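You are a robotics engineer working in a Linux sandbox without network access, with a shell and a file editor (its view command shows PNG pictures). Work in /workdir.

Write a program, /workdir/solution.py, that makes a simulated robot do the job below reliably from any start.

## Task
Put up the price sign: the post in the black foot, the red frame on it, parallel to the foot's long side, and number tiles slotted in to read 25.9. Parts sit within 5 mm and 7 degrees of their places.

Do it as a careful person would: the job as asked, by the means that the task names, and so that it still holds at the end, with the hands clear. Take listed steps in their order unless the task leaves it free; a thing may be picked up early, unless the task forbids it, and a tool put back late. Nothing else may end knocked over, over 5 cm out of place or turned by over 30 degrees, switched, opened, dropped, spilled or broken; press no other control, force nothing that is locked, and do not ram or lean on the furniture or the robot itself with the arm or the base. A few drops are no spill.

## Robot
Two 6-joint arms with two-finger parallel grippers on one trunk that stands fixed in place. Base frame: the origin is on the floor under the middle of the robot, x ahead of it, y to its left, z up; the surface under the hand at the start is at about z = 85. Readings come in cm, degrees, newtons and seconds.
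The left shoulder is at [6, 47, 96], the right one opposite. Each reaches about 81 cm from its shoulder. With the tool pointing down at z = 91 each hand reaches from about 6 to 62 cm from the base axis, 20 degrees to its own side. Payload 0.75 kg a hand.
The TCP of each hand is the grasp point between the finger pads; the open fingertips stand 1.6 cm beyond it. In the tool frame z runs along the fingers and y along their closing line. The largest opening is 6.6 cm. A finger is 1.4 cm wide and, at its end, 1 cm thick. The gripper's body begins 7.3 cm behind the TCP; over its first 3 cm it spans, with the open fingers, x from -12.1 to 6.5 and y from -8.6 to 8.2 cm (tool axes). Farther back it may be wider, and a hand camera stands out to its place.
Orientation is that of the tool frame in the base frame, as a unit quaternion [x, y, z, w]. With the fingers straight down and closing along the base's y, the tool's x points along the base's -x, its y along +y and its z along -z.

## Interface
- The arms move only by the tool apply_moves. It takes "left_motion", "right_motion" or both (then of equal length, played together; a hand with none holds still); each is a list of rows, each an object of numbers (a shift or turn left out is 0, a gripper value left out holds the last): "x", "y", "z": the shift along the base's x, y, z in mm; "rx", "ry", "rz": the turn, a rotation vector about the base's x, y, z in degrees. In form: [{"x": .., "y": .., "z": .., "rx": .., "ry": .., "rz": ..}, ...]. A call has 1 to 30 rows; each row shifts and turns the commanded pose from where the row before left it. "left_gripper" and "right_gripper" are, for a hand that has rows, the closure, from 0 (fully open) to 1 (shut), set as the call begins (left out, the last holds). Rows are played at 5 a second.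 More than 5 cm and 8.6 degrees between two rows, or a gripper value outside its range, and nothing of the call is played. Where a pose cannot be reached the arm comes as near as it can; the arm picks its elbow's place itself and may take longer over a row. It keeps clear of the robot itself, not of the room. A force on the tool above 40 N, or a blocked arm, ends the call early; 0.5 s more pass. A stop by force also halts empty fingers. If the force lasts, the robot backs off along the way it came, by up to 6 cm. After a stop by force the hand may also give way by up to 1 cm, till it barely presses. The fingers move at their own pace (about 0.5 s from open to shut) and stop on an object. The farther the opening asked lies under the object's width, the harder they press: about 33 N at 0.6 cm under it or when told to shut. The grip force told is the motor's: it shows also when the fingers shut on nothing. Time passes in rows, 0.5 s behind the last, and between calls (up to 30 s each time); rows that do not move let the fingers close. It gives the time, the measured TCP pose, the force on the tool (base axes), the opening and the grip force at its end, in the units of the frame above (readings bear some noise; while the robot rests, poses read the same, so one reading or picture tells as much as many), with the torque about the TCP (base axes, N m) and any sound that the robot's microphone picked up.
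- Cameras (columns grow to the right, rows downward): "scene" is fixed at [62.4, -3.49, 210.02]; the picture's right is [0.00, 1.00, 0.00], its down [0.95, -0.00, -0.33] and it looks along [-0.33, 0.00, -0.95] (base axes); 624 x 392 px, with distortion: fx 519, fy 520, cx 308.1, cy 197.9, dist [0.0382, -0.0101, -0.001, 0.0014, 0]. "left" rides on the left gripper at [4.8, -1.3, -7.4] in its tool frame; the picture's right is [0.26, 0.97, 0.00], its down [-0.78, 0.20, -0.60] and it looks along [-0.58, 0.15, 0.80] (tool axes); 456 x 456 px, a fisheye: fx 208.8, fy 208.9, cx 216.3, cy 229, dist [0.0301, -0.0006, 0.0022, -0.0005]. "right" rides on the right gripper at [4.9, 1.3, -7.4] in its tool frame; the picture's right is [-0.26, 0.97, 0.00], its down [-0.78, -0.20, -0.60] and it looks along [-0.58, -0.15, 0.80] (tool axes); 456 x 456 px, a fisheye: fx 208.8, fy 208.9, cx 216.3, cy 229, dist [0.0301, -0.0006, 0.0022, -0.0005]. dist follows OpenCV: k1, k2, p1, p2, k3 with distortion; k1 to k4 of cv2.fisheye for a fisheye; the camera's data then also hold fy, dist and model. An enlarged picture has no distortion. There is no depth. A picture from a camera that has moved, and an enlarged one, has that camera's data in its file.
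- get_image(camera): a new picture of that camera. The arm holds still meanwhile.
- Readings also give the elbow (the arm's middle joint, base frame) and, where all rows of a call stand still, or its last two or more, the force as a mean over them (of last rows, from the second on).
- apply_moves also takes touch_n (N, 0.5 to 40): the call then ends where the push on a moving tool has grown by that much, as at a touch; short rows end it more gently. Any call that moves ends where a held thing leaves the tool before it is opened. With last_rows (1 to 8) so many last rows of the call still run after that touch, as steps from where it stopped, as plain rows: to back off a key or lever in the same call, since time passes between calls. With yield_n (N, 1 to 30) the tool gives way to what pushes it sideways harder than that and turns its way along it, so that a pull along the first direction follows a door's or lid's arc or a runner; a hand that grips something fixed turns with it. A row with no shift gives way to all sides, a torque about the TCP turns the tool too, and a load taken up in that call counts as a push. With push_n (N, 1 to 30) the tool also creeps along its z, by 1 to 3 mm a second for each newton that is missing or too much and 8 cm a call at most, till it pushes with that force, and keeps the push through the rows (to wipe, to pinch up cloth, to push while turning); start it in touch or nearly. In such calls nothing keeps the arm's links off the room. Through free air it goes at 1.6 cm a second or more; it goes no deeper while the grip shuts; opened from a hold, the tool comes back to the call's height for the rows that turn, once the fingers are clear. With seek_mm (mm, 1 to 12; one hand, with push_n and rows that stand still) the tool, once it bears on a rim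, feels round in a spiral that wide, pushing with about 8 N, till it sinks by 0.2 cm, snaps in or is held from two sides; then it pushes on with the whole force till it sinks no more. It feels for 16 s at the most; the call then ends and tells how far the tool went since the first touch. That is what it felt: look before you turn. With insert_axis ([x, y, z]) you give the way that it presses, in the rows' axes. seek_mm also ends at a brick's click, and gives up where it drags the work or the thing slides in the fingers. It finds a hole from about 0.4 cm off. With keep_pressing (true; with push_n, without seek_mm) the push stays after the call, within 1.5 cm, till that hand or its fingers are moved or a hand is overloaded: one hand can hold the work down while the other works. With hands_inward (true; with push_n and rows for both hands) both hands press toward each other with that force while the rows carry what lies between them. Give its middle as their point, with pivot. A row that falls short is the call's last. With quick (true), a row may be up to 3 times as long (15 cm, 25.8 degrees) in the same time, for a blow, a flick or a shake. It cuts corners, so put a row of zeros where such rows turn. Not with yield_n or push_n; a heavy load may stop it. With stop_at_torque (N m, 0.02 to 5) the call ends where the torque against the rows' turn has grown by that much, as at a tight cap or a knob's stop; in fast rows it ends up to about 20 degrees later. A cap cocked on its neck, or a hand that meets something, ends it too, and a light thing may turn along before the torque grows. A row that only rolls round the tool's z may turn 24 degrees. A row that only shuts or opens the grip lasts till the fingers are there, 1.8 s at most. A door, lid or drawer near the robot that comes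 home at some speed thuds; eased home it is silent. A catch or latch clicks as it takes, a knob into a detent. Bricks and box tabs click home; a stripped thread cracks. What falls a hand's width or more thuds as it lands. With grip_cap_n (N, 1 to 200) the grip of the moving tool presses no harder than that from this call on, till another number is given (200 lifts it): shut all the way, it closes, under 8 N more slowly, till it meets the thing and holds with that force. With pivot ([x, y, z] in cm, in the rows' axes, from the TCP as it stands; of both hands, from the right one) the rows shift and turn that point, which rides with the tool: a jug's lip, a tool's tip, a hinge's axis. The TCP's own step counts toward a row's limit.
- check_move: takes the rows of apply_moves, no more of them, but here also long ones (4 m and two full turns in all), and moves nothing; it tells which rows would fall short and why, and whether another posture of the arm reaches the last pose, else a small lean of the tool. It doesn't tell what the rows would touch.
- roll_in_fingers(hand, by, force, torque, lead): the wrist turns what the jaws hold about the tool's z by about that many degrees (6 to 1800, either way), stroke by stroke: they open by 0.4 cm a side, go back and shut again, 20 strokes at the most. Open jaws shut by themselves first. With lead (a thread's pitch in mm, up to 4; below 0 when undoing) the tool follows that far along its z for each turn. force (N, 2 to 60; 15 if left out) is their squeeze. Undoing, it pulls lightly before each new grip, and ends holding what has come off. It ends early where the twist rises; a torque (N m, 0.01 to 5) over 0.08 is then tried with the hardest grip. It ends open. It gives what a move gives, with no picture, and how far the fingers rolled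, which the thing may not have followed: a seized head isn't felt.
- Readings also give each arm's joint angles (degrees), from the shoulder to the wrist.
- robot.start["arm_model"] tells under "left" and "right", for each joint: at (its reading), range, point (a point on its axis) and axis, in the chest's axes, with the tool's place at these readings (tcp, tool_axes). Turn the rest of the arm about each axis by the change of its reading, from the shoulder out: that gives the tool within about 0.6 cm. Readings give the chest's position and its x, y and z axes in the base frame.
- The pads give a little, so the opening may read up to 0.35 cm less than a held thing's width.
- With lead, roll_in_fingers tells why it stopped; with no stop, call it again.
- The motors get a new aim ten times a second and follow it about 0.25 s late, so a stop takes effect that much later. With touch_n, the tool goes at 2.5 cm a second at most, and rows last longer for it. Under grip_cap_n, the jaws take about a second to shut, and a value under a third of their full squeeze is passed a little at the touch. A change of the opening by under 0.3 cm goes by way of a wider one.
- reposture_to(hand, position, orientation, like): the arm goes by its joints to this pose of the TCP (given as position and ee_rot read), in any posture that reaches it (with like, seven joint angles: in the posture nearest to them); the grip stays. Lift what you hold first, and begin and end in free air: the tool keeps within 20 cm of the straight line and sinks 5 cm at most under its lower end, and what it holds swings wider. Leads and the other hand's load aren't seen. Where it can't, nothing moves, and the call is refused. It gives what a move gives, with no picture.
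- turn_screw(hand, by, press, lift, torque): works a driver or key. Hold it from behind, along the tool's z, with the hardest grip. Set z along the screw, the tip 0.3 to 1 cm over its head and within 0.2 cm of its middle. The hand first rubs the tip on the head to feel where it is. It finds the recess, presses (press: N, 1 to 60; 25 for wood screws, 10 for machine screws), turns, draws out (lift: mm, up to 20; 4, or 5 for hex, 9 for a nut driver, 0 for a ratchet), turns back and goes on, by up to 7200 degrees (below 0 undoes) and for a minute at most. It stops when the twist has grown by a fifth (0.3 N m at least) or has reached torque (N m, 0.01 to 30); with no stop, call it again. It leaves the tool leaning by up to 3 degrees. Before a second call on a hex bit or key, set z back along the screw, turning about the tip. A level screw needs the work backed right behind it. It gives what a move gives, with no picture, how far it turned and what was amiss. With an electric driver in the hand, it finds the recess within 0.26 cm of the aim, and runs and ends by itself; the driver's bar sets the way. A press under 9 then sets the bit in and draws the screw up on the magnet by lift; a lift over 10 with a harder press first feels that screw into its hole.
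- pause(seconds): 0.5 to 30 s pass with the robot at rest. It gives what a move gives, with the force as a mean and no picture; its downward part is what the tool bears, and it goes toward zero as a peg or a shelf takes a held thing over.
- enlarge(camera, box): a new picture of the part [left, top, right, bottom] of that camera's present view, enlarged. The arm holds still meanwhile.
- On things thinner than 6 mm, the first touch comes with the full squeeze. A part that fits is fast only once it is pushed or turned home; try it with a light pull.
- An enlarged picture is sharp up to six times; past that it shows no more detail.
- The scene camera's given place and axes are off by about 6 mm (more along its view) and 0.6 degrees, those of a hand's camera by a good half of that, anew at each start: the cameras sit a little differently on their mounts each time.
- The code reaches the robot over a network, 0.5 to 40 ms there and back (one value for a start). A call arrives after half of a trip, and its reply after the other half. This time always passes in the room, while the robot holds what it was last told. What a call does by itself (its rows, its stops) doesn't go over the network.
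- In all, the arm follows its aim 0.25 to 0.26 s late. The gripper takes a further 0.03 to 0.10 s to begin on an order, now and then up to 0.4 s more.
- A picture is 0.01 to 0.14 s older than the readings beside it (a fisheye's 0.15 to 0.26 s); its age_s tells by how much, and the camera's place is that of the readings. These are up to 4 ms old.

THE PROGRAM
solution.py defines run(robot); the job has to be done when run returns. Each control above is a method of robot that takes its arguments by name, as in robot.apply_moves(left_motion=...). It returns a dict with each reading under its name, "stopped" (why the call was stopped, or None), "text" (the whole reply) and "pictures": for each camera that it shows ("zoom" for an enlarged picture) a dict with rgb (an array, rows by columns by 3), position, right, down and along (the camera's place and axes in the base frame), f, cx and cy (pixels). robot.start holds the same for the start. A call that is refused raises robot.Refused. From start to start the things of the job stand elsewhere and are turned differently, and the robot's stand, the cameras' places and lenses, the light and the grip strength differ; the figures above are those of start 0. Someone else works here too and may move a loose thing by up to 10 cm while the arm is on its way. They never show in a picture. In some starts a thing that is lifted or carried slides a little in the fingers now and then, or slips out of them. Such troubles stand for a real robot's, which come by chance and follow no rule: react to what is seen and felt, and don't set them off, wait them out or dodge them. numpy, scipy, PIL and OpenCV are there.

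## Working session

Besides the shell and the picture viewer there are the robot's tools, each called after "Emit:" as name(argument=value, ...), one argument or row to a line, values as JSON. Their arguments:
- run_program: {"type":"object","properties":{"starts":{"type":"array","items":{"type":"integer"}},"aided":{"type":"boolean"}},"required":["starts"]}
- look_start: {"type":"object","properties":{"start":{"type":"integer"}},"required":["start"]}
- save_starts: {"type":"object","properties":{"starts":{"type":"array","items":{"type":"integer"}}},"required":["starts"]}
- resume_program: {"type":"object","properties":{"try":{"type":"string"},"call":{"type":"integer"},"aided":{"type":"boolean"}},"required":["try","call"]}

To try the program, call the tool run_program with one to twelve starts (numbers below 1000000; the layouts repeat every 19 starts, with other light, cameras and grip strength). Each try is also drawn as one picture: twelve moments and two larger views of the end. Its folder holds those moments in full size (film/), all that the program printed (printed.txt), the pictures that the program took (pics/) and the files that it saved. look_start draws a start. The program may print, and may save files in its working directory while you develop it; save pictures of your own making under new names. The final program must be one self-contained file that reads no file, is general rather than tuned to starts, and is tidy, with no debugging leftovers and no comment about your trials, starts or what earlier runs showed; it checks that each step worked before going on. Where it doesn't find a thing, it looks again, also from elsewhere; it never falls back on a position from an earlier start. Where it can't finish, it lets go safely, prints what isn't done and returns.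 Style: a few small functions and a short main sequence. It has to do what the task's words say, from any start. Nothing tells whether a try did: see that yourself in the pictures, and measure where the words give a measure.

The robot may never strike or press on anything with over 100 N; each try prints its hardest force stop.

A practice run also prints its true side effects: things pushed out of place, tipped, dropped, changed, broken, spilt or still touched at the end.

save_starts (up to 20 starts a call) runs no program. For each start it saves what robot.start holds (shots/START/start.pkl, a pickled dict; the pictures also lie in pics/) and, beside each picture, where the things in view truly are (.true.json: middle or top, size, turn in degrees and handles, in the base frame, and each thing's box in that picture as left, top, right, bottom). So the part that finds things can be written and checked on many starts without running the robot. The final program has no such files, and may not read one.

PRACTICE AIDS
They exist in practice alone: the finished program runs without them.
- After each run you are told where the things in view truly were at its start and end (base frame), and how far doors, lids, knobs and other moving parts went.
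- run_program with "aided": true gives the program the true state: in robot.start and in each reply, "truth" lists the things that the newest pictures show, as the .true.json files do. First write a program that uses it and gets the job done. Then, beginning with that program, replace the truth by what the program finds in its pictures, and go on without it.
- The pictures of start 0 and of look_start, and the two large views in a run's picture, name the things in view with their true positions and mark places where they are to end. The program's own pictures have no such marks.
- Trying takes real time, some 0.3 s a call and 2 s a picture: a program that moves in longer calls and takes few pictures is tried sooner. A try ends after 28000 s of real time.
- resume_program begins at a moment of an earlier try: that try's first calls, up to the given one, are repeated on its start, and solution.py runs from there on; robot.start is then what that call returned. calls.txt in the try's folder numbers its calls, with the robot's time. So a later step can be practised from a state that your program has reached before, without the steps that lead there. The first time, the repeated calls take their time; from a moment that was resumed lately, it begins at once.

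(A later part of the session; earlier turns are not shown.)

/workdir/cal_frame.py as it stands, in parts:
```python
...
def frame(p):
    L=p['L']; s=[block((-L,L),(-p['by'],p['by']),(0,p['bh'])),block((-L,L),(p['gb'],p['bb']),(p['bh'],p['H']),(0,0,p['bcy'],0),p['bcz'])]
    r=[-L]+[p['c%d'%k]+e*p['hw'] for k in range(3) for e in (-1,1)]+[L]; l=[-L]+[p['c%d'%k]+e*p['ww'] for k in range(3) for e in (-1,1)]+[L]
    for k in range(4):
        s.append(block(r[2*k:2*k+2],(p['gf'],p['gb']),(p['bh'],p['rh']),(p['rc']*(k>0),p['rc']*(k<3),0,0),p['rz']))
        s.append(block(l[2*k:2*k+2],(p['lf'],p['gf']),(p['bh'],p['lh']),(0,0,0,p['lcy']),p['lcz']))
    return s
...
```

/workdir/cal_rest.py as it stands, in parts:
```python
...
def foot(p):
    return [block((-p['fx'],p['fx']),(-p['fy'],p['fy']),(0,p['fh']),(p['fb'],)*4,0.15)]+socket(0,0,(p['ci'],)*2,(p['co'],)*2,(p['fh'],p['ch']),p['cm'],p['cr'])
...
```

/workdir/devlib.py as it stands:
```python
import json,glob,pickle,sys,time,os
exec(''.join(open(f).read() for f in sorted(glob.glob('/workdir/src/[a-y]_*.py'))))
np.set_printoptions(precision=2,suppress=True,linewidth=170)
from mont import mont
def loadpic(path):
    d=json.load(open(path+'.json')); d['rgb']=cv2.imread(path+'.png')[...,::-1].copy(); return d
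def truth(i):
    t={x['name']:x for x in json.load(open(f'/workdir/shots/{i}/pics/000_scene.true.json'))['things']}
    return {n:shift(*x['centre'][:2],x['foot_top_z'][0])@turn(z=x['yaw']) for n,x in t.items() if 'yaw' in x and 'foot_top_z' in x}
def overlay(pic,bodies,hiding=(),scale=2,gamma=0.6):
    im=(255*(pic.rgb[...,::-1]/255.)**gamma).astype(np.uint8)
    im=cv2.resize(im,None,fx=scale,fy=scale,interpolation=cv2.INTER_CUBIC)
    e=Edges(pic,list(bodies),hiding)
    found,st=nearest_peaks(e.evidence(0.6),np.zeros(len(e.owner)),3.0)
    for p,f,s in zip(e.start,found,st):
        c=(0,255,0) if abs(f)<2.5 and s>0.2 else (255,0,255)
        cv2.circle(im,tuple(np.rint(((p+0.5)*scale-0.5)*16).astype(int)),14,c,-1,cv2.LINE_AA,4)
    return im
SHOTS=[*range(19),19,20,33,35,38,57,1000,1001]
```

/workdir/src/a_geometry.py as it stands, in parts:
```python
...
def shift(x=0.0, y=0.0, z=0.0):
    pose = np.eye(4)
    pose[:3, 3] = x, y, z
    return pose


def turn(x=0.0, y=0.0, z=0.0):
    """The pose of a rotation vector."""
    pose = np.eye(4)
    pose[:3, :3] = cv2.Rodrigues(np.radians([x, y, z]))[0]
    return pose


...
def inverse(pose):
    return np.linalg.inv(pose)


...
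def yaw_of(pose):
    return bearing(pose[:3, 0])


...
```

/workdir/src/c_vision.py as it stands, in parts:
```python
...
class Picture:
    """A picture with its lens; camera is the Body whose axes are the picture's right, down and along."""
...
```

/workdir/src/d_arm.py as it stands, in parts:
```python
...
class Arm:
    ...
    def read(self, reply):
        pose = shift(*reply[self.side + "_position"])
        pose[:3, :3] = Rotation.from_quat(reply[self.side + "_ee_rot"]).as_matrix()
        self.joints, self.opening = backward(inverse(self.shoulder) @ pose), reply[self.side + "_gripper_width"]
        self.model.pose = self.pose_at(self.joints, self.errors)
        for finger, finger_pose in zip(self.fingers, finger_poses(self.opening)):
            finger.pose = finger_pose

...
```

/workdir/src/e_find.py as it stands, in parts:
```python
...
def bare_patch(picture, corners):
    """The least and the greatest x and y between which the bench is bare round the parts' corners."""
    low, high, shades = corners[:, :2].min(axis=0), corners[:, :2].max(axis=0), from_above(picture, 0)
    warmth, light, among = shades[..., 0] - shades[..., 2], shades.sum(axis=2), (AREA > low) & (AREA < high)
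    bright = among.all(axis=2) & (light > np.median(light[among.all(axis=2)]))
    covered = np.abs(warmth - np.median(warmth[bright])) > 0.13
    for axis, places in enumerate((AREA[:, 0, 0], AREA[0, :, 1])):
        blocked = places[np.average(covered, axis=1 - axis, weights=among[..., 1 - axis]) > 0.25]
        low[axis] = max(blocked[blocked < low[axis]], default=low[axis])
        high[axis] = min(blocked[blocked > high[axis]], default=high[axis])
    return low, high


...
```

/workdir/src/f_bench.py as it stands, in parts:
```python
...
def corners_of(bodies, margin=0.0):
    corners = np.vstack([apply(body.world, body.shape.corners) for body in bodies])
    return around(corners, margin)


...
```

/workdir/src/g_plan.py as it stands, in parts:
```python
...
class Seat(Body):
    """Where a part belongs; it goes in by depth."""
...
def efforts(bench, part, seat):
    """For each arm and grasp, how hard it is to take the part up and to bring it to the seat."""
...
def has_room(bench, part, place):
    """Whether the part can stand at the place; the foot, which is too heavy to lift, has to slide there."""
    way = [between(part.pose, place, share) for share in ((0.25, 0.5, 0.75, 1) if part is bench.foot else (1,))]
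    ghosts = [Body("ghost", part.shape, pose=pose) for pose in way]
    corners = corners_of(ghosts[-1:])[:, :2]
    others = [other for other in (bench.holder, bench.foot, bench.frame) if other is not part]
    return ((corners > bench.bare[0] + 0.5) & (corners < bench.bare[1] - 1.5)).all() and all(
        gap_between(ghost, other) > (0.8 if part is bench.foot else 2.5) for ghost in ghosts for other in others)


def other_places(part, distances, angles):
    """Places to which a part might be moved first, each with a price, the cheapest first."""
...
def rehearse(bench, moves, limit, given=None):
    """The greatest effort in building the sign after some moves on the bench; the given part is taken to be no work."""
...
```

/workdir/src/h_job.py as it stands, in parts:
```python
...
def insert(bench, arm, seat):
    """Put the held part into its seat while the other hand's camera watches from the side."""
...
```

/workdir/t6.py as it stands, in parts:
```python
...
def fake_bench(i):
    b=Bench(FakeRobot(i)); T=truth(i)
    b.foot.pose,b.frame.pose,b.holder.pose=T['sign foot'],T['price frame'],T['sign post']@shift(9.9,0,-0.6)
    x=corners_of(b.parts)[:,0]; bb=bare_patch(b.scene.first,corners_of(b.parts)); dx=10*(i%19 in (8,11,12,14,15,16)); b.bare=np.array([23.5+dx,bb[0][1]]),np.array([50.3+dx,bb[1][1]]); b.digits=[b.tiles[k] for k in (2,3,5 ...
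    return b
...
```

```bash
cd /workdir; cat > tmp/t.py <<'EOF'
import sys; sys.path.insert(0,'/workdir')
from t6 import *
for i in (1,2,3,5,7,8,9,10,11,14):
    b=fake_bench(i); f=sorted(glob.glob(f'runs/013_start{i}/pics/*_scene.png'))[-1]
    pic=Picture(loadpic(f[:-4]),b.scene); c=corners_of(b.parts)
    print(i,f[-14:],bare_patch(pic,c),c.min(0)[:2],c.max(0)[:2])
EOF
python tmp/t.py
```

```text
1 /005_scene.png (array([ 24.  , -38.57]), array([50.8, 30.8])) [ 26.25 -38.57] [47.36 27.57]
2 /005_scene.png (array([ 24. , -37.2]), array([50.8, 33.6])) [ 32.07 -37.18] [46.27 29.35]
3 /005_scene.png (array([ 27.2 , -48.83]), array([49.6, 12.8])) [ 27.4  -48.83] [48.69 12.78]
5 /005_scene.png (array([ 22.4 , -41.32]), array([49.2, 24. ])) [ 24.66 -41.32] [44.61 11.92]
7 /005_scene.png (array([ 23.2, -40. ]), array([52. , 23.6])) [ 23.57 -39.75] [47.59 11.18]
8 /005_scene.png (array([ 32.8 , -31.06]), array([59.6, 38.8])) [ 35.7  -31.06] [58.26 24.89]
9 /005_scene.png (array([ 22.4, -52.4]), array([53.2, 39.6])) [ 25.48 -32.59] [47.49 15.51]
10 /005_scene.png (array([ 23.2, -42. ]), array([50.8, 23.2])) [ 28.45 -35.47] [46.36 23.  ]
11 /005_scene.png (array([ 34.8 , -45.38]), array([61.6, 19.6])) [ 38.84 -45.38] [56.76 19.25]
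14 /005_scene.png (array([ 34., -58.]), array([61.2, 40.4])) [ 35.8 -27.5] [57.11 20.46]
```

```bash
cd /workdir; python - <<'EOF'
s=open('/workdir/src/e_find.py').read()
s=s.replace('''        low[axis] = max(blocked[blocked < low[axis]], default=low[axis])
        high[axis] = min(blocked[blocked > high[axis]], default=high[axis])
''','''        low[axis] = max(blocked[blocked < low[axis] - 1.5], default=low[axis])
        high[axis] = min(blocked[blocked > high[axis] + 3 * axis], default=high[axis])
''')
open('/workdir/src/e_find.py','w').write(s)
s=open('/workdir/t6.py').read()
s=s.replace("bb=bare_patch(b.scene.first,corners_of(b.parts));","bb=[[0,-45],[0,[28,31,34,19,29,24,39,24,39,39,34,28,24,40,40,35,30,34,33][i%19]]];")
open('/workdir/t6.py','w').write(s)
EOF
cat > tmp/t.py <<'EOF'
import sys; sys.path.insert(0,'/workdir')
from t6 import *
for i in (8,11,14):
    b=fake_bench(i); R=[]
    for (price,pl),b.facing in itertools.product([(0,None)]+other_places(b.foot,(0,4,8,12),(0,13,26,45,65,90)),(0,180)):
        e=rehearse(b,[] if pl is None else [(b.foot,pl)],1.2,given=b.frame)
        if e<2: R.append((round(price+e,2),round(e,2),b.facing,None if pl is None else ((pl-b.foot.pose)[:2,3].round().tolist(),round(yaw_of(inverse(b.foot.pose)@pl)))))
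    R.sort(key=lambda r:r[0]); print(i,len(R)); [print('  ',*r) for r in R[:5]]
    ok=[(pl-b.frame.pose)[:2,3].round().tolist()+[round(yaw_of(inverse(b.frame.pose)@pl))] for p,pl in other_places(b.frame,(0,12),range(0,181,45)) if has_room(b,b.frame,pl)]
    print('  frame spots',len(ok),ok[:12])
EOF
python tmp/t.py
```

```text
8 21
   1.07 0.8 180 ([-2.0, -4.0], -26)
   1.1 0.83 180 ([-4.0, -2.0], -26)
   1.13 0.88 180 ([-2.0, -4.0], -13)
   1.14 0.89 180 ([-4.0, -2.0], -13)
   1.15 0.89 180 ([0.0, -4.0], -26)
  frame spots 15 [[0.0, 0.0, 0], [0.0, 0.0, 45], [0.0, 12.0, 0], [-6.0, 10.0, 0], [0.0, 0.0, -135], [0.0, 0.0, -180], [0.0, 0.0, 180], [-12.0, 0.0, -90], [-12.0, 0.0, 90], [-10.0, 6.0, -90], [-10.0, 6.0, 90], [0.0, 12.0, -180]]
11 197
   0.86 0.65 180 ([0.0, 0.0], -13)
   0.88 0.88 180 None
   0.88 0.65 180 ([0.0, 0.0], -26)
   0.89 0.65 180 ([-4.0, 0.0], 0)
   0.89 0.65 180 ([-4.0, -2.0], 0)
  frame spots 9 [[0.0, 0.0, 0], [0.0, 0.0, -45], [0.0, 0.0, 45], [0.0, 0.0, -90], [0.0, 0.0, 90], [0.0, 0.0, -135], [0.0, 0.0, 135], [0.0, 0.0, -180], [0.0, 0.0, 180]]
14 1
   1.67 1.08 0 ([-7.0, -4.0], 65)
  frame spots 7 [[0.0, 12.0, 0], [6.0, 10.0, -45], [6.0, 10.0, -90], [6.0, 10.0, 90], [6.0, 10.0, 135], [0.0, 12.0, -180], [0.0, 12.0, 180]]
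```

```bash
cd /workdir; sed -i 's/(corners > bench.bare\[0\] + 0.5)/(corners > bench.bare[0] - 2)/' src/g_plan.py; cat > tmp/t.py <<'EOF'
import sys; sys.path.insert(0,'/workdir')
from t6 import *
for i in (14,):
    b=fake_bench(i); R=[]
    for (price,pl),b.facing in itertools.product([(0,None)]+other_places(b.foot,(8,10,12,14),(26,45,65,85,105)),(0,180)):
        e=rehearse(b,[] if pl is None else [(b.foot,pl)],1.2,given=b.frame)
        if e<2: R.append((round(price+e,2),round(e,2),b.facing,None if pl is None else ((pl-b.foot.pose)[:2,3].round().tolist(),round(yaw_of(inverse(b.foot.pose)@pl)))))
    R.sort(key=lambda r:r[0]); print(i,len(R)); [print('  ',*r) for r in R[:8]]
b=fake_bench(11); b.facing=180
for p,pl in other_places(b.frame,(0,),range(0,181,30)):
    s=Seat(None,pl,0); e1=efforts(b,b.frame,s).min(); old=b.frame.pose; b.frame.pose=pl
    e2=efforts(b,b.frame,Seat(None,b.foot.pose@turn(z=180)@shift(z=9.85),2.35)).min(); b.frame.pose=old
    print(round(yaw_of(inverse(old)@pl)),'%.2f %.2f %.2f'%(e1,e2,rehearse(b,[(b.frame,pl)],1.5)))
EOF
python tmp/t.py
```

```text
14 9
   1.35 0.7 180 ([-10.0, -6.0], -85)
   1.37 0.72 180 ([-12.0, -7.0], -65)
   1.47 0.84 0 ([-9.0, -5.0], 85)
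   1.5 0.85 180 ([-9.0, -5.0], -105)
   1.52 0.91 0 ([-9.0, -5.0], 65)
   1.66 1.02 180 ([-7.0, -4.0], -105)
   1.67 1.08 0 ([-7.0, -4.0], 65)
   1.75 1.16 0 ([-9.0, -5.0], 45)
0 0.32 1.77 inf
-30 0.32 1.77 inf
30 0.32 1.64 inf
-60 0.32 1.58 inf
60 0.32 0.60 0.88
-90 0.52 1.05 1.13
90 0.76 0.67 0.88
-120 0.81 0.54 0.88
120 0.81 0.54 0.88
-150 0.81 0.54 0.88
150 0.94 0.55 0.94
-180 1.29 1.07 1.29
180 1.29 1.07 1.29
```

```bash
cd /workdir && ls && cat build.sh && wc -l src/*.py hooks.py && cat src/a_geometry.py src/b_parts.py
```

```text
__pycache__
an1.py
an2.py
an3.py
an4.py
build.sh
cal_fing.py
cal_fing2.py
cal_frame.py
cal_rest.py
calib.py
collect.py
dev.py
devlib.py
explore1.py
explore2.py
explore3.py
explore4.py
explore5.py
explore6.py
feas.py
hooks.py
kin.py
layouts.py
lib0.py
mont.py
old
pics
runs
shots
solution.py
src
start0
t2.py
t3.py
t4.py
t5.py
t6.py
t7.py
t_find.py
t_plan.py
t_plan2.py
test_glide.py
test_settle.py
tmp
#!/bin/sh
cd /workdir; cat src/[a-y]_*.py $@ > solution.py; python -m py_compile solution.py
  134 src/a_geometry.py
   61 src/b_parts.py
  213 src/c_vision.py
  226 src/d_arm.py
   85 src/e_find.py
  115 src/f_bench.py
  166 src/g_plan.py
  148 src/h_job.py
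   93 hooks.py
 1241 total
import itertools

import cv2
import numpy as np
from scipy.linalg import block_diag
from scipy.spatial import ConvexHull
from scipy.spatial.transform import Rotation


# ---------------------------------------------------------------- poses (4 x 4 matrices, cm and degrees)

def shift(x=0.0, y=0.0, z=0.0):
    pose = np.eye(4)
    pose[:3, 3] = x, y, z
    return pose


def turn(x=0.0, y=0.0, z=0.0):
    """The pose of a rotation vector."""
    pose = np.eye(4)
    pose[:3, :3] = cv2.Rodrigues(np.radians([x, y, z]))[0]
    return pose


def from_vector(vector):
    return shift(*vector[:3]) @ turn(*vector[3:])


def to_vector(pose):
    return np.r_[pose[:3, 3], Rotation.from_matrix(pose[:3, :3]).as_rotvec(degrees=True)]


def inverse(pose):
    return np.linalg.inv(pose)


def apply(pose, points):
    return np.asarray(points, float) @ pose[:3, :3].T + pose[:3, 3]


def wrap(angle):
    return (angle + 180.0) % 360.0 - 180.0


def bearing(vector):
    return np.degrees(np.arctan2(vector[1], vector[0]))


def yaw_of(pose):
    return bearing(pose[:3, 0])


def unit(vectors):
    return vectors / (np.linalg.norm(vectors, axis=-1, keepdims=True) + 1e-12)


# ---------------------------------------------------------------- shapes

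class Shape:
    """A union of convex solids, with its faces' planes and with points along its edges.

    colour is the way in which the logarithm of its red, green and blue differs from what lies round it.
    The rough solids take up room and hide things, but their edges are not looked for.
    """

    def __init__(self, solids, colour, rough=(), creases=True):
        self.colour, self.creases = np.array(colour, float), creases
        self.solids = [np.array(corners, float) for corners in [*solids, *rough]]
        self.corners = np.vstack(self.solids)
        self.planes = np.tile([0.0, 0.0, 1.0, -1e3], (len(self.solids), 12, 1))
        samples, first = [], 0
        for index, corners in enumerate(self.solids):
            planes = ConvexHull(corners).equations
            planes = planes[np.unique(planes.round(4) + 0.0, axis=0, return_index=True)[1]]
            self.planes[index, :len(planes)] = planes
            on = np.abs(corners @ planes[:, :3].T + planes[:, 3]) < 1e-3
            for a, b in itertools.combinations(range(len(corners)), 2):
                length = np.linalg.norm(corners[a] - corners[b])
                if index < len(solids) and (on[a] & on[b]).sum() >= 2 and length > 0.05:
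                    count = int(np.ceil(length / 0.15))
                    samples += [(first + a, first + b, (k + 0.5) / count) for k in range(count)]
            first += len(corners)
        self.a, self.b, self.share = (np.array(column) for column in zip(*samples))
        span = self.corners[self.b] - self.corners[self.a]
        self.points = self.corners[self.a] + self.share[:, None] * span
        self.tangents = unit(span)


def block(x, y, z, bevel=(0, 0, 0, 0), rise=0.0):
    """A box over the ranges x, y, z; over the last rise its four sides lean in by bevel."""
    corners = list(itertools.product(x, y, (z[0], z[1] - rise)))
    if rise:
        corners += itertools.product((x[0] + bevel[0], x[1] - bevel[1]), (y[0] + bevel[2], y[1] - bevel[3]), [z[1]])
    return corners


def socket(x, y, inner, outer, z, mouth, rise):
    """Four walls round a hole at x, y (half sizes inner and outer) that widens by mouth over the last rise."""
    rings = [(inner, z[0]), (outer, z[0]), (inner, z[1] - rise), (np.add(inner, mouth), z[1]), (outer, z[1])]
    signs = [(1, 1), (-1, 1), (-1, -1), (1, -1), (1, 1)]
    return [[(x + sx * half[0], y + sy * half[1], height) for half, height in rings for sx, sy in signs[k:k + 2]]
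            for k in range(4)]


class Body:
    """A shape (or a bare frame of reference) that rides on its parent; home, if set, is its likeliest pose."""

    def __init__(self, name, shape=None, parent=None, pose=None, home=None):
        self.name, self.shape, self.parent, self.home = name, shape, parent, home
        self.pose = np.eye(4) if pose is None else pose

    @property
    def world(self):
        return self.pose if self.parent is None else self.parent.world @ self.pose

    @property
    def root(self):
        return self if self.parent is None else self.parent.root

    def ride_on(self, parent):
        self.pose = self.world if parent is None else inverse(parent.world) @ self.world
        self.parent = parent

    def rides_on(self, bodies):
        return self in bodies or (self.parent is not None and self.parent.rides_on(bodies))


def poses_of(bodies):
    return {body: (body.parent, body.pose, body.home) for body in bodies}


def restore(poses):
    for body, state in poses.items():
        body.parent, body.pose, body.home = state


# ---------------------------------------------------------------- the parts (origin under the middle, front towards -y)

BENCH = 85.0
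RED, YELLOW, DARK, PLAIN = (1, -1, 0), (0, 1, -1), (-1 / 3, -1 / 3, -1 / 3), (0, 0, 0)
SLOTS = (-3.3, 1.11, 6.21)
POCKETS = [(x, y) for y in (-2.8, 2.8) for x in (-4.3, 1.9, 8.1)]
POST_POCKET = (-9.9, 0.0)


def frame_solids():
    """The bar, the back, and the ribs and front lips between the slots."""
    solids = [block((-8.8, 8.8), (-1.19, 1.19), (0, 3)),
              block((-8.8, 8.8), (0.235, 0.6), (3, 7.7), (0, 0, 0.19, 0), 0.3)]
    ribs, lips = ([-8.8, *(x + end * half for x in SLOTS for end in (-1, 1)), 8.8] for half in (2.04, 1.74))
    for k in range(4):
        solids.append(block(ribs[2 * k:2 * k + 2], (-0.235, 0.235), (3, 7.39),
                            (0.13 * (k > 0), 0.13 * (k < 3), 0, 0), 0.17))
        solids.append(block(lips[2 * k:2 * k + 2], (-0.55, -0.235), (3, 7.39), (0, 0, 0, 0.14), 0.2))
    return solids


def holder_solids():
    """The plate and the pockets of the tiles and of the post."""
    pockets = [(x, y, 2.5, 0.76) for x, y in POCKETS] + [(*POST_POCKET, 1.38, 1.38)]
    return [block((-11.85, 11.85), (-4.6, 4.6), (0.12, 0.6))] + [
        block((x - a, x + a), (y - b, y + b), (0.6, 2.4)) for x, y, a, b in pockets]


def finger_solid(start, end):
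    """The stretch of a finger between two distances from its tip; its pad lies at y = 0."""
    return [(side * x, y, 1.6 - d) for d in (start, end) for side in (-1, 1)
            for x, y in ((0.5 + 0.302 * d, 0.072 * d), (0.475 + 0.194 * d, 0.09 + 0.46 * d))]


FOOT = Shape([block((-6.48, 6.48), (-4.98, 4.98), (0.8, 1.2), (0.17,) * 4, 0.17),
              *socket(0, 0, (0.88, 0.88), (1.355, 1.355), (1.2, 3.8), 0.475, 0.48)], DARK,
             rough=[block((-6.48, 6.48), (-4.98, 4.98), (0, 0.8))])
POST = Shape([block((-0.8, 0.8), (-0.8, 0.8), (0, 11), (0.15,) * 4, 0.15)], PLAIN)
FRAME = Shape(frame_solids(), RED)
TILE = Shape([block((-2, 2), (-0.2, 0.2), (0, 6.6))], YELLOW)
HOLDER = Shape(holder_solids(), PLAIN)
FINGER = Shape([finger_solid(0, 4)], DARK, creases=False,
               rough=[finger_solid(4, 6), block((-3.2, 3.2), (0.4, 2.5), (-7.3, -4.4))])
PALM = Shape([block((-12.1, 3.5), (-8.6, 8.6), (-12, -7.3)), block((3, 6.8), (-3.6, 3.6), (-11, -6.4)),
              block((-4.5, 4.5), (-4.5, 4.5), (-24, -12))], DARK)


def gap_between(one, other):
    """About how far two bodies are apart (below 0 where they overlap)."""
    gap = np.inf
    for a, b in ((one, other), (other, one)):
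        points = apply(inverse(b.world) @ a.world, np.vstack([a.shape.corners, a.shape.points[::3]]))
        outside = np.maximum(b.shape.corners.min(axis=0) - points, points - b.shape.corners.max(axis=0)).max(axis=1)
        near = points[outside < outside.min() + 4]
        if outside.min() > 6:
            return outside.min()
        planes = b.shape.planes
        gap = min(gap, (planes[..., :3] @ near.T + planes[..., 3:]).max(axis=1).min())
    return gap
```

```bash
cd /workdir && cat src/c_vision.py src/d_arm.py
```

```text
# ---------------------------------------------------------------- fitting shapes to pictures

class Picture:
    """A picture with its lens; camera is the Body whose axes are the picture's right, down and along."""

    def __init__(self, data, camera):
        self.data, self.camera = data, camera
        self.rgb = np.asarray(data["rgb"])
        self.size = np.array(self.rgb.shape[1::-1])
        self.focal = np.array([data["f"], data.get("fy", data["f"])])
        self.centre = np.array([data["cx"], data["cy"]])

    def project(self, points):
        """Pixels of points that are given in the camera's axes."""
        model, k = self.data.get("model"), self.data.get("dist")
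        if model == "fisheye":
            angle = np.arctan2(np.hypot(points[:, 0], points[:, 1]), points[:, 2])
            flat = unit(points[:, :2]) * (angle * np.polyval([*k[::-1], 1], angle ** 2))[:, None]
        else:
            flat = points[:, :2] / np.maximum(points[:, 2:], 1e-3)
            if model == "radial":
                r2 = np.minimum((flat ** 2).sum(axis=1, keepdims=True), 2.0)
                skew = np.array([k[3], k[2]])
                flat = flat * (np.polyval([k[4], k[1], k[0], 1], r2) + 2 * (flat @ skew)[:, None]) + r2 * skew
        return flat * self.focal + self.centre

    def pixels(self, world_points):
        return self.project(apply(inverse(self.camera.world), np.atleast_2d(world_points)))

    def shows(self, pixels, margin=2):
        inside = ((pixels > margin) & (pixels < self.size - 1 - margin)).all(axis=1)
        if self.data.get("model") == "fisheye":
            inside &= np.linalg.norm(pixels - self.centre, axis=1) < 1.08 * self.focal[0] - margin
        return inside

    def shades(self, pixels, blur=0.0):
        """The logarithm of the colour at an array (rows, columns, 2) of pixels."""
        image = self.rgb.astype(np.float32)
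        image = cv2.GaussianBlur(image, (0, 0), blur) if blur > 0.5 else image
        pixels = pixels.astype(np.float32)
        return np.log(8 + cv2.remap(image, pixels[..., 0], pixels[..., 1], cv2.INTER_LINEAR,
                                    borderMode=cv2.BORDER_REPLICATE))


def cast(camera, bodies, rays):
    """Distance, body number (-1 for none) and face normal where rays from the camera first hit."""
    depth, which, normal = np.full(len(rays), np.inf), np.full(len(rays), -1), np.zeros((len(rays), 3))
    for number, body in enumerate(bodies):
        seen_from = inverse(body.world) @ camera.world
        eye, local = seen_from[:3, 3], rays @ seen_from[:3, :3].T
        for corners, planes in zip(body.shape.solids, body.shape.planes):
            middle = corners.mean(axis=0)
            near = np.flatnonzero(((middle - eye) ** 2).sum() - (local @ (middle - eye)) ** 2
                                  < ((corners - middle) ** 2).sum(axis=1).max())
            slope = local[near] @ planes[:, :3].T + 1e-12
            reach = -(planes[:, :3] @ eye + planes[:, 3]) / slope
            entries = np.where(slope < 0, reach, -np.inf)
            entry = entries.max(axis=1)
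            hit = (entry > 0) & (entry < np.where(slope > 0, reach, np.inf).min(axis=1)) & (entry < depth[near])
            depth[near[hit]], which[near[hit]] = entry[hit], number
            normal[near[hit]] = planes[entries[hit].argmax(axis=1), :3]
    return depth, which, normal


class Edges:
    """The edge points of some bodies that a picture should show, given all bodies that may hide them."""

    def __init__(self, picture, bodies, hiding):
        self.picture, self.bodies = picture, bodies
        view = inverse(picture.camera.world)
        parts = [self.candidates(number, view @ body.world) for number, body in enumerate(bodies)]
        owner, index, points, tangents = (np.concatenate(column) for column in zip(*parts))
        across = unit(np.cross(points, tangents))
        distance = np.linalg.norm(points, axis=1)
        rays, aside = unit(points), across * 0.7 / picture.focal[0]
        everything = bodies + [body for body in hiding if body not in bodies]
        depth, which, normal = (np.split(column, 3) for column in
                                cast(picture.camera, everything, unit(np.vstack([rays, rays - aside, rays + aside]))))
        crease = (normal[1] * normal[2]).sum(axis=1) < 0.95
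        gap = np.abs(np.minimum(depth[1], 1e3) - np.minimum(depth[2], 1e3)) > 0.5
        inner = (crease | gap) & np.array([body.shape.creases for body in bodies])[owner]
        keep = ((depth[0] > distance - 0.03) & ((which[1] == owner) | (which[2] == owner))
                & ((which[1] != which[2]) | inner))
        colours = np.array([body.shape.colour for body in everything] + [np.zeros(3)])
        self.owner, self.index = owner[keep], index[keep]
        self.contrast = (colours[which[2]] - colours[which[1]])[keep]
        self.outline = (which[1] != which[2])[keep]
        points, tangents, across = points[keep], tangents[keep], across[keep]
        self.start = picture.project(points)
        self.along = unit(picture.project(points + 0.01 * tangents) - self.start)
        self.normal = self.along[:, ::-1] * [-1, 1]
        self.normal *= np.sign(((picture.project(points + 0.01 * across) - self.start) * self.normal)
                               .sum(axis=1, keepdims=True))

    def candidates(self, number, pose):
        """A body's edge points within the picture, thinned to about one in six pixels of each edge."""
        shape = self.bodies[number].shape
        points = apply(pose, shape.points)
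        pixels = self.picture.project(points)
        index = np.flatnonzero(self.picture.shows(pixels) & (points[:, 2] > 1))
        cell = (pixels[index] // 6) @ [1, 200] + 4e4 * (shape.a[index] * 1e3 + shape.b[index])
        index = index[np.unique(cell, return_index=True)[1]]
        return np.full(len(index), number), index, points[index], shape.tangents[index] @ pose[:3, :3].T

    def offsets(self):
        """How far the edges have moved along their normals since they were sampled, in pixels."""
        view, points = inverse(self.picture.camera.world), np.zeros((len(self.owner), 3))
        for number, body in enumerate(self.bodies):
            own = self.owner == number
            points[own] = apply(view @ body.world, body.shape.points[self.index[own]])
        return ((self.picture.project(points) - self.start) * self.normal).sum(axis=1)

    def evidence(self, step):
        """For each point, how much the picture looks like its edge at the offsets step * STEPS, 0 to 1."""
        if not len(self.owner):
            return np.zeros((0, len(STEPS)))
        reach = step * np.arange(STEPS[0] - 2, STEPS[-1] + 3)
        line = self.start[:, None] + reach[:, None] * self.normal[:, None]
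        shades = np.mean([self.picture.shades(line + k * self.along[:, None], 0.6 * step) for k in (-2, 0, 2)], axis=0)
        change = (shades[:, 4:] + shades[:, 3:-1] - shades[:, 1:-3] - shades[:, :-4]) / 2
        known = np.abs(self.contrast).sum(axis=1) > 0
        signed = np.maximum((change * self.contrast[:, None]).sum(axis=2), 0)
        plain = np.linalg.norm(change, axis=2) * np.where(self.outline | (step < 1), 1.0, 0.3)[:, None]
        strength = np.where(known[:, None], signed, plain)
        visible = self.picture.shows(line[:, 2:-2].reshape(-1, 2), step).reshape(strength.shape)
        return visible * strength / (strength + 0.25)


STEPS = np.arange(-16, 17)


def nearest_peaks(evidence, expected, width):
    """The place (in steps) and strength of each row's best peak near its expected place."""
    inner = evidence[:, 1:-1]
    peak = (inner > evidence[:, :-2]) & (inner >= evidence[:, 2:])
    best = 1 + (peak * inner ** 2 * np.exp(-0.5 * ((STEPS[1:-1] - expected[:, None]) / width) ** 2)).argmax(axis=1)
    rows = np.arange(len(best))
    before, top, after = (evidence[rows, best + k] for k in (-1, 0, 1))
    fraction = np.clip(0.5 * (after - before) / (2 * top - before - after + 1e-9), -0.5, 0.5)
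    return STEPS[best] + fraction, top * peak[rows, best - 1]


def best_guess(evidence, slopes, trials=3000):
    """The change (in units of the priors) that lays most edges on evidence, by narrowing random search."""
    random, centre = np.random.default_rng(0), np.zeros(slopes.shape[1])
    rows = random.permutation(len(slopes))[:400]
    table = np.pad(evidence[rows] ** 2, ((0, 0), (1, 1)))
    for spread in (1.3, 0.5, 0.2):
        guesses = np.vstack([centre, centre + spread * random.normal(size=(trials, len(centre)))])
        columns = np.clip(np.rint(guesses @ slopes[rows].T).astype(int) - STEPS[0] + 1, 0, table.shape[1] - 1)
        score = table[np.arange(len(rows)), columns].mean(axis=1) - 0.002 * (guesses ** 2).sum(axis=1)
        centre = guesses[score.argmax()]
    return centre


def fit(pictures, bodies, free, hiding=(), search=True):
    """Move the free bodies till the edges of the given bodies lie on those in the pictures.

    free maps a body to the uncertainty of its pose in its own axes: a covariance, or six spreads (0 for what is fixed).
    """
    anchors = {body: body.pose if body.home is None else body.home for body in free}
    basis = block_diag(*(np.linalg.cholesky(doubt) if np.ndim(doubt) == 2 else np.diag(doubt) for doubt in free.values()))
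    basis = basis[:, basis.any(axis=0)]

    def place(state):
        for body, part in zip(free, (basis @ state).reshape(-1, 6)):
            body.pose = anchors[body] @ from_vector(part)

    size = basis.shape[1]
    state = np.linalg.pinv(basis) @ np.concatenate([to_vector(inverse(anchors[body]) @ body.pose) for body in free])
    step = None
    place(state)
    for level in range(6):
        edges = [Edges(picture, bodies, hiding) for picture in pictures]
        slopes = []
        for nudge in 0.01 * np.eye(size):
            place(state + nudge)
            slopes.append(np.concatenate([edge.offsets() for edge in edges]) / 0.01)
        slopes = np.array(slopes).T
        moving = np.linalg.norm(slopes, axis=1) > 1e-3
        if moving.sum() < 10:
            break
        slopes = slopes[moving]
        last = step is not None and step <= 0.5
        if step is None:
            step = np.clip(np.linalg.norm(slopes, axis=1).mean() / 5, 0.5, 9) if search else 1.5
        else:
            step = max(step / 2.5, 0.5)
        evidence, slopes = np.vstack([edge.evidence(step) for edge in edges])[moving], slopes / step
        change = best_guess(evidence, slopes) if search and level == 0 else np.zeros(size)
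        for width in (3.0, 2.5, 2.0, 2.0):
            expected = slopes @ change
            found, strength = nearest_peaks(evidence, expected, width)
            weight = 0.5 * strength ** 2 / (1 + ((found - expected) / (0.6 * width)) ** 2) ** 2
            change = np.linalg.solve((slopes.T * weight) @ slopes + np.eye(size),
                                     (slopes.T * weight) @ found - state)
        state = state + change
        place(state)
        if last:
            break
    place(state)


def agreement(pictures, bodies, hiding=()):
    """The share of the bodies' outlines that the pictures show where they are thought to be."""
    hits = []
    for picture in pictures:
        edges = Edges(picture, bodies, hiding)
        found, strength = nearest_peaks(edges.evidence(0.6), np.zeros(len(edges.owner)), 3.0)
        hits += list(((np.abs(found) < 2.5) & (strength > 0.2))[edges.outline])
    return sum(hits) / max(len(hits), 20)


# ---------------------------------------------------------------- the arms

UPPER_ARM, FOREARM, WRIST_TO_TCP, FULL_OPENING = 30.58, 30.0, 20.0, 6.6
FRICTION = np.array([0.3, 0.65, 0.4, 0.2, 0.25, 0.3])  # degrees by which friction holds each joint back
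ERRORS = np.array([1.2, 0.6, 0.6, 3.5, 2, 2.5] + [0.7, 0.7, 0.3] + [0.2, 0.2, 0.3, 0.4, 0.4, 0.4])  # joints, base, tool
SCATTER = np.array([0.3, 0.3, 0.3, 0.6, 0.6, 0.6])  # what those errors leave unexplained
EASE = (1, 0.8, 0.6, 0.42, 0.28, 0.17, 0.09, 0.04, 0.01, 0, 0)
TRAVEL_HEIGHT = 107.5


class Trouble(Exception):
    """A step did not work."""


def tool(heading, tilt):
    """Fingers down, raised by tilt towards the heading; the camera is on the side that they point away from."""
    return turn(z=heading) @ turn(y=180 - tilt)


def forward(joints):
    """The tool's pose from the shoulder, for swing, lean and elbow, then the wrist's roll, bend and spin."""
    swing, lean, elbow, roll, bend, spin = joints
    return (turn(z=swing) @ turn(y=lean) @ shift(z=UPPER_ARM) @ turn(y=elbow) @ shift(z=FOREARM)
            @ turn(z=roll) @ turn(y=bend) @ turn(z=spin) @ shift(z=WRIST_TO_TCP))


def wrist_of(poses):
    return poses[..., :3, 3] - WRIST_TO_TCP * poses[..., :3, 2]


def backward(poses):
    """The joint angles for one or many tool poses from the shoulder."""
    x, y, z = wrist_of(poses).T
    elbow = np.arccos(np.clip((x * x + y * y + z * z - UPPER_ARM ** 2 - FOREARM ** 2) / (2 * UPPER_ARM * FOREARM), -1, 1))
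    lean = np.arctan2(np.hypot(x, y), z) - np.arctan2(FOREARM * np.sin(elbow), UPPER_ARM + FOREARM * np.cos(elbow))
    swing = np.arctan2(y, x)
    m = Rotation.from_euler("ZY", np.stack([swing, lean + elbow], -1)).inv().as_matrix() @ poses[..., :3, :3]
    return np.degrees(np.stack([swing, lean, elbow, np.arctan2(m[..., 1, 2], m[..., 0, 2]),
                                np.arccos(np.clip(m[..., 2, 2], -1, 1)), np.arctan2(m[..., 2, 1], -m[..., 2, 0])], -1))


def finger_poses(opening):
    return [shift(x=0.3) @ turn(z=angle) @ shift(y=max(opening, 0.0) / 2) for angle in (0, 180)]


def misfit(pose, goal):
    """How far a pose is from a goal, in cm; height counts less, and a degree as 0.05 cm."""
    return np.linalg.norm(np.r_[(pose - goal)[:3, 3] * [1, 1, 0.3], 0.05 * to_vector(inverse(goal) @ pose)[3:]])


def camera_pose(data):
    pose = shift(*data["position"])
    pose[:3, :3] = Rotation.from_matrix(np.array([data["right"], data["down"], data["along"]]).T).as_matrix()
    return pose


def zoom_box(picture, points):
    """The box of a whole picture whose enlargement shows the points."""
    local = apply(inverse(picture.camera.world), points)
    flat = np.clip(local[:, :2] / np.maximum(local[:, 2:], 0.1), -1.7, 1.7)
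    half = max(np.ptp(flat, axis=0).max() / 2, picture.size[0] / picture.focal[0] / 12)
    middle = (flat.min(axis=0) + flat.max(axis=0)) / 2
    pixels = picture.project(np.array([[*(middle + half * np.array(signs)), 1]
                                       for signs in itertools.product((-1, 1), (-1, 1))]))
    low = np.clip([pixels[:2, 0].max(), pixels[::2, 1].max()], 0, picture.size - 30)
    high = np.clip([pixels[2:, 0].min(), pixels[1::2, 1].min()], low + 30, picture.size)
    return [int(value) for value in (*low, *high)]


class Camera(Body):
    """A camera whose place, on its parent, can be corrected by fitting."""

    def __init__(self, robot, name, parent=None):
        super().__init__(name, pose=camera_pose(robot.start["pictures"][name]))
        self.ride_on(parent)
        self.robot, self.first = robot, Picture(robot.start["pictures"][name], self)

    def whole(self):
        return Picture(self.robot.get_image(camera=self.name)["pictures"][self.name], self)

    def zoom(self, points):
        return Picture(self.robot.enlarge(camera=self.name, box=zoom_box(self.first, points))["pictures"]["zoom"], self)


class Arm:
    """An arm that learns the errors of its readings.

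    model is the tool as the joints and the learnt errors give it, hand is the tool as the camera last found it,
    and grip carries what is held.
    """

    def __init__(self, robot, side):
        self.robot, self.side = robot, side
        self.shoulder = shift(6, 47 if side == "left" else -47, 96)
        self.errors, self.covariance = np.zeros(len(ERRORS)), np.diag(ERRORS ** 2)
        self.model = Body("model")
        self.hand = Body("hand", PALM, self.model, home=np.eye(4))
        self.grip = Body("grip", None, self.hand)
        self.fingers = [Body("finger", FINGER, self.hand) for _ in range(2)]
        self.bodies, self.held = [self.hand, *self.fingers], None
        self.read(robot.start)
        self.aims, self.way = self.joints, np.zeros(6)
        self.camera = Camera(robot, side, self.hand)

    def read(self, reply):
        pose = shift(*reply[self.side + "_position"])
        pose[:3, :3] = Rotation.from_quat(reply[self.side + "_ee_rot"]).as_matrix()
        self.joints, self.opening = backward(inverse(self.shoulder) @ pose), reply[self.side + "_gripper_width"]
        self.model.pose = self.pose_at(self.joints, self.errors)
        for finger, finger_pose in zip(self.fingers, finger_poses(self.opening)):
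            finger.pose = finger_pose

    def pose_at(self, joints, errors):
        return shift(*errors[6:9]) @ self.shoulder @ forward(joints + errors[:6]) @ from_vector(errors[9:])

    def from_shoulder(self, poses):
        return (inverse(shift(*self.errors[6:9]) @ self.shoulder) @ np.asarray(poses)
                @ inverse(from_vector(self.errors[9:]) @ self.hand.pose))

    def joints_for(self, poses):
        return backward(self.from_shoulder(poses)) - self.errors[:6]

    def slopes(self):
        """How the hand moves, in its own axes, with each of the errors."""
        return np.array([to_vector(inverse(self.model.pose) @ self.pose_at(self.joints, self.errors + nudge)) / 0.01
                         for nudge in 0.01 * np.eye(len(ERRORS))]).T

    def doubt(self):
        """The covariance of the hand's pose, in its own axes."""
        slopes = self.slopes()
        return slopes @ self.covariance @ slopes.T + np.diag(SCATTER ** 2)

    def learn(self):
        """Put what the camera has found, if it has looked, down to the errors (a Kalman step)."""
        miss, slopes = to_vector(self.hand.pose), self.slopes()
        if miss.any():
            gain = self.covariance @ slopes.T @ inverse(self.doubt())
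            self.errors = self.errors + gain @ miss
            self.covariance = self.covariance - gain @ slopes @ self.covariance
            self.model.pose, self.hand.pose = self.pose_at(self.joints, self.errors), np.eye(4)

    def strain(self, poses):
        """0 for hand poses that are easy, 1 at the edge of what the arm does well."""
        span = np.linalg.norm(wrist_of(self.from_shoulder(poses)), axis=-1)
        swing, lean, _, roll, bend, spin = self.joints_for(poses).T
        return np.max([0 * span, (span - 50) / 9, (32 - span) / 10, (lean - 60) / 17, (35 - bend) / 20,
                       (bend - 100) / 20, (np.abs(roll) - 110) / 55, (np.abs(spin) - 130) / 35,
                       (np.abs(swing) - 75) / 20], axis=0)

    def play(self, path, stride=4.0):
        """Lead the joints' aims along a path and let the arm come to rest."""
        rows = []
        for aims in path:
            start, end = forward(self.aims), forward(aims)
            step = np.r_[(end - start)[:3, 3], to_vector(end @ inverse(start))[3:]]
            count = int(max(np.linalg.norm(step[:3]) / stride, np.linalg.norm(step[3:]) / 8)) + 1
            rows += [dict(zip(("x", "y", "z", "rx", "ry", "rz"), (step * [10, 10, 10, 1, 1, 1] / count).tolist()))] * count
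            self.aims, self.way = aims, np.clip(self.way + wrap(aims - self.aims) / FRICTION, -1, 1)
        rows += [{"x": 0.0}] * 2
        for first in range(0, len(rows), 30):
            reply = self.robot.apply_moves(**{self.side + "_motion": rows[first:first + 30]})
            self.read(reply)
            if reply["stopped"]:
                self.aims = self.joints
                raise Trouble(f"the {self.side} arm stopped: {reply['stopped']}")

    def rest(self):
        self.read(self.robot.pause(seconds=0.5))

    def set_opening(self, opening):
        closure = float(np.clip(1 - opening / FULL_OPENING, 0, 1))
        self.read(self.robot.apply_moves(**{self.side + "_motion": [{"x": 0.0}] * 3, self.side + "_gripper": closure}))

    def raised(self, pose):
        """The hand pose lifted till it and its load clear everything, and drawn in as far as the reach asks."""
        bodies = self.bodies + ([self.held] if self.held else [])
        lowest = min(apply(pose @ inverse(self.hand.world) @ body.world, body.shape.corners)[:, 2].min()
                     for body in bodies)
        pose = shift(z=max(0.0, TRAVEL_HEIGHT - lowest)) @ pose
        wrist = wrist_of(self.from_shoulder(pose))
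        excess = max(0.0, np.hypot(*wrist[:2]) - np.sqrt(max(58.5 ** 2 - wrist[2] ** 2, 400)))
        return shift(*(-excess * unit(wrist[:2]))) @ pose

    def travel(self, goal):
        """Bring the hand to the goal by a way that leads over everything."""
        start = self.joints_for(self.raised(self.hand.world))
        self.learn()
        end = self.joints_for(self.raised(goal))
        way = [self.raised(self.pose_at(joints, self.errors))
               for joints in np.linspace(start, end, int(np.abs(end - start).max() / 5) + 2)]
        self.play(self.joints_for(way + [goal]))

    def lead(self, way):
        """By how much the joints' aims have to lead them once they move the given way."""
        return wrap(self.aims - self.joints) + (way - self.way) * FRICTION

    def come_down(self, goal, rise=1.0, within=0.2, tries=8):
        """Come down on a goal nearby from rise above it, again and again till it is met.

        Each joint takes a run-up the same way, so friction holds it back alike and a miss can be added to its aim.
        """
        path = self.joints_for([shift(z=rise * part) @ goal for part in EASE])
        way = np.where(wrap(path[-1] - path[0]) < 0, -1, 1)
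        run_up = [path[0] - part * way * (2 * FRICTION + 0.4) for part in (1, 1, 0.6, 0.3)]
        lead = self.lead(way)
        for _ in range(tries):
            self.slide(z=max(0.0, goal[2, 3] + rise - self.hand.world[2, 3]), stride=1.0)
            self.play(np.vstack([run_up, path]) + lead, stride=2.0)
            if misfit(self.hand.world, goal) < within:
                break
            lead += 0.8 * wrap(path[-1] - self.joints)

    def slide(self, x=0.0, y=0.0, z=0.0, stride=0.5):
        """Move the hand in a straight line; joints that turn back first take up their friction."""
        count = int(np.ceil(np.linalg.norm([x, y, z]) / stride))
        if count:
            path = self.joints_for([shift(*point) @ self.hand.world
                                    for point in np.linspace([0, 0, 0], [x, y, z], count + 1)])
            change = wrap(path[min(2, count)] - path[0])
            self.play(path + self.lead(np.where(np.abs(change) > 0.1, np.sign(change), self.way)))

    def ease(self, lag):
        """Raise the aims by as much as they lie below a hand that is held up, so that it no longer presses."""
        self.play([backward(shift(z=max(lag, 0.0)) @ forward(self.aims))])
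```

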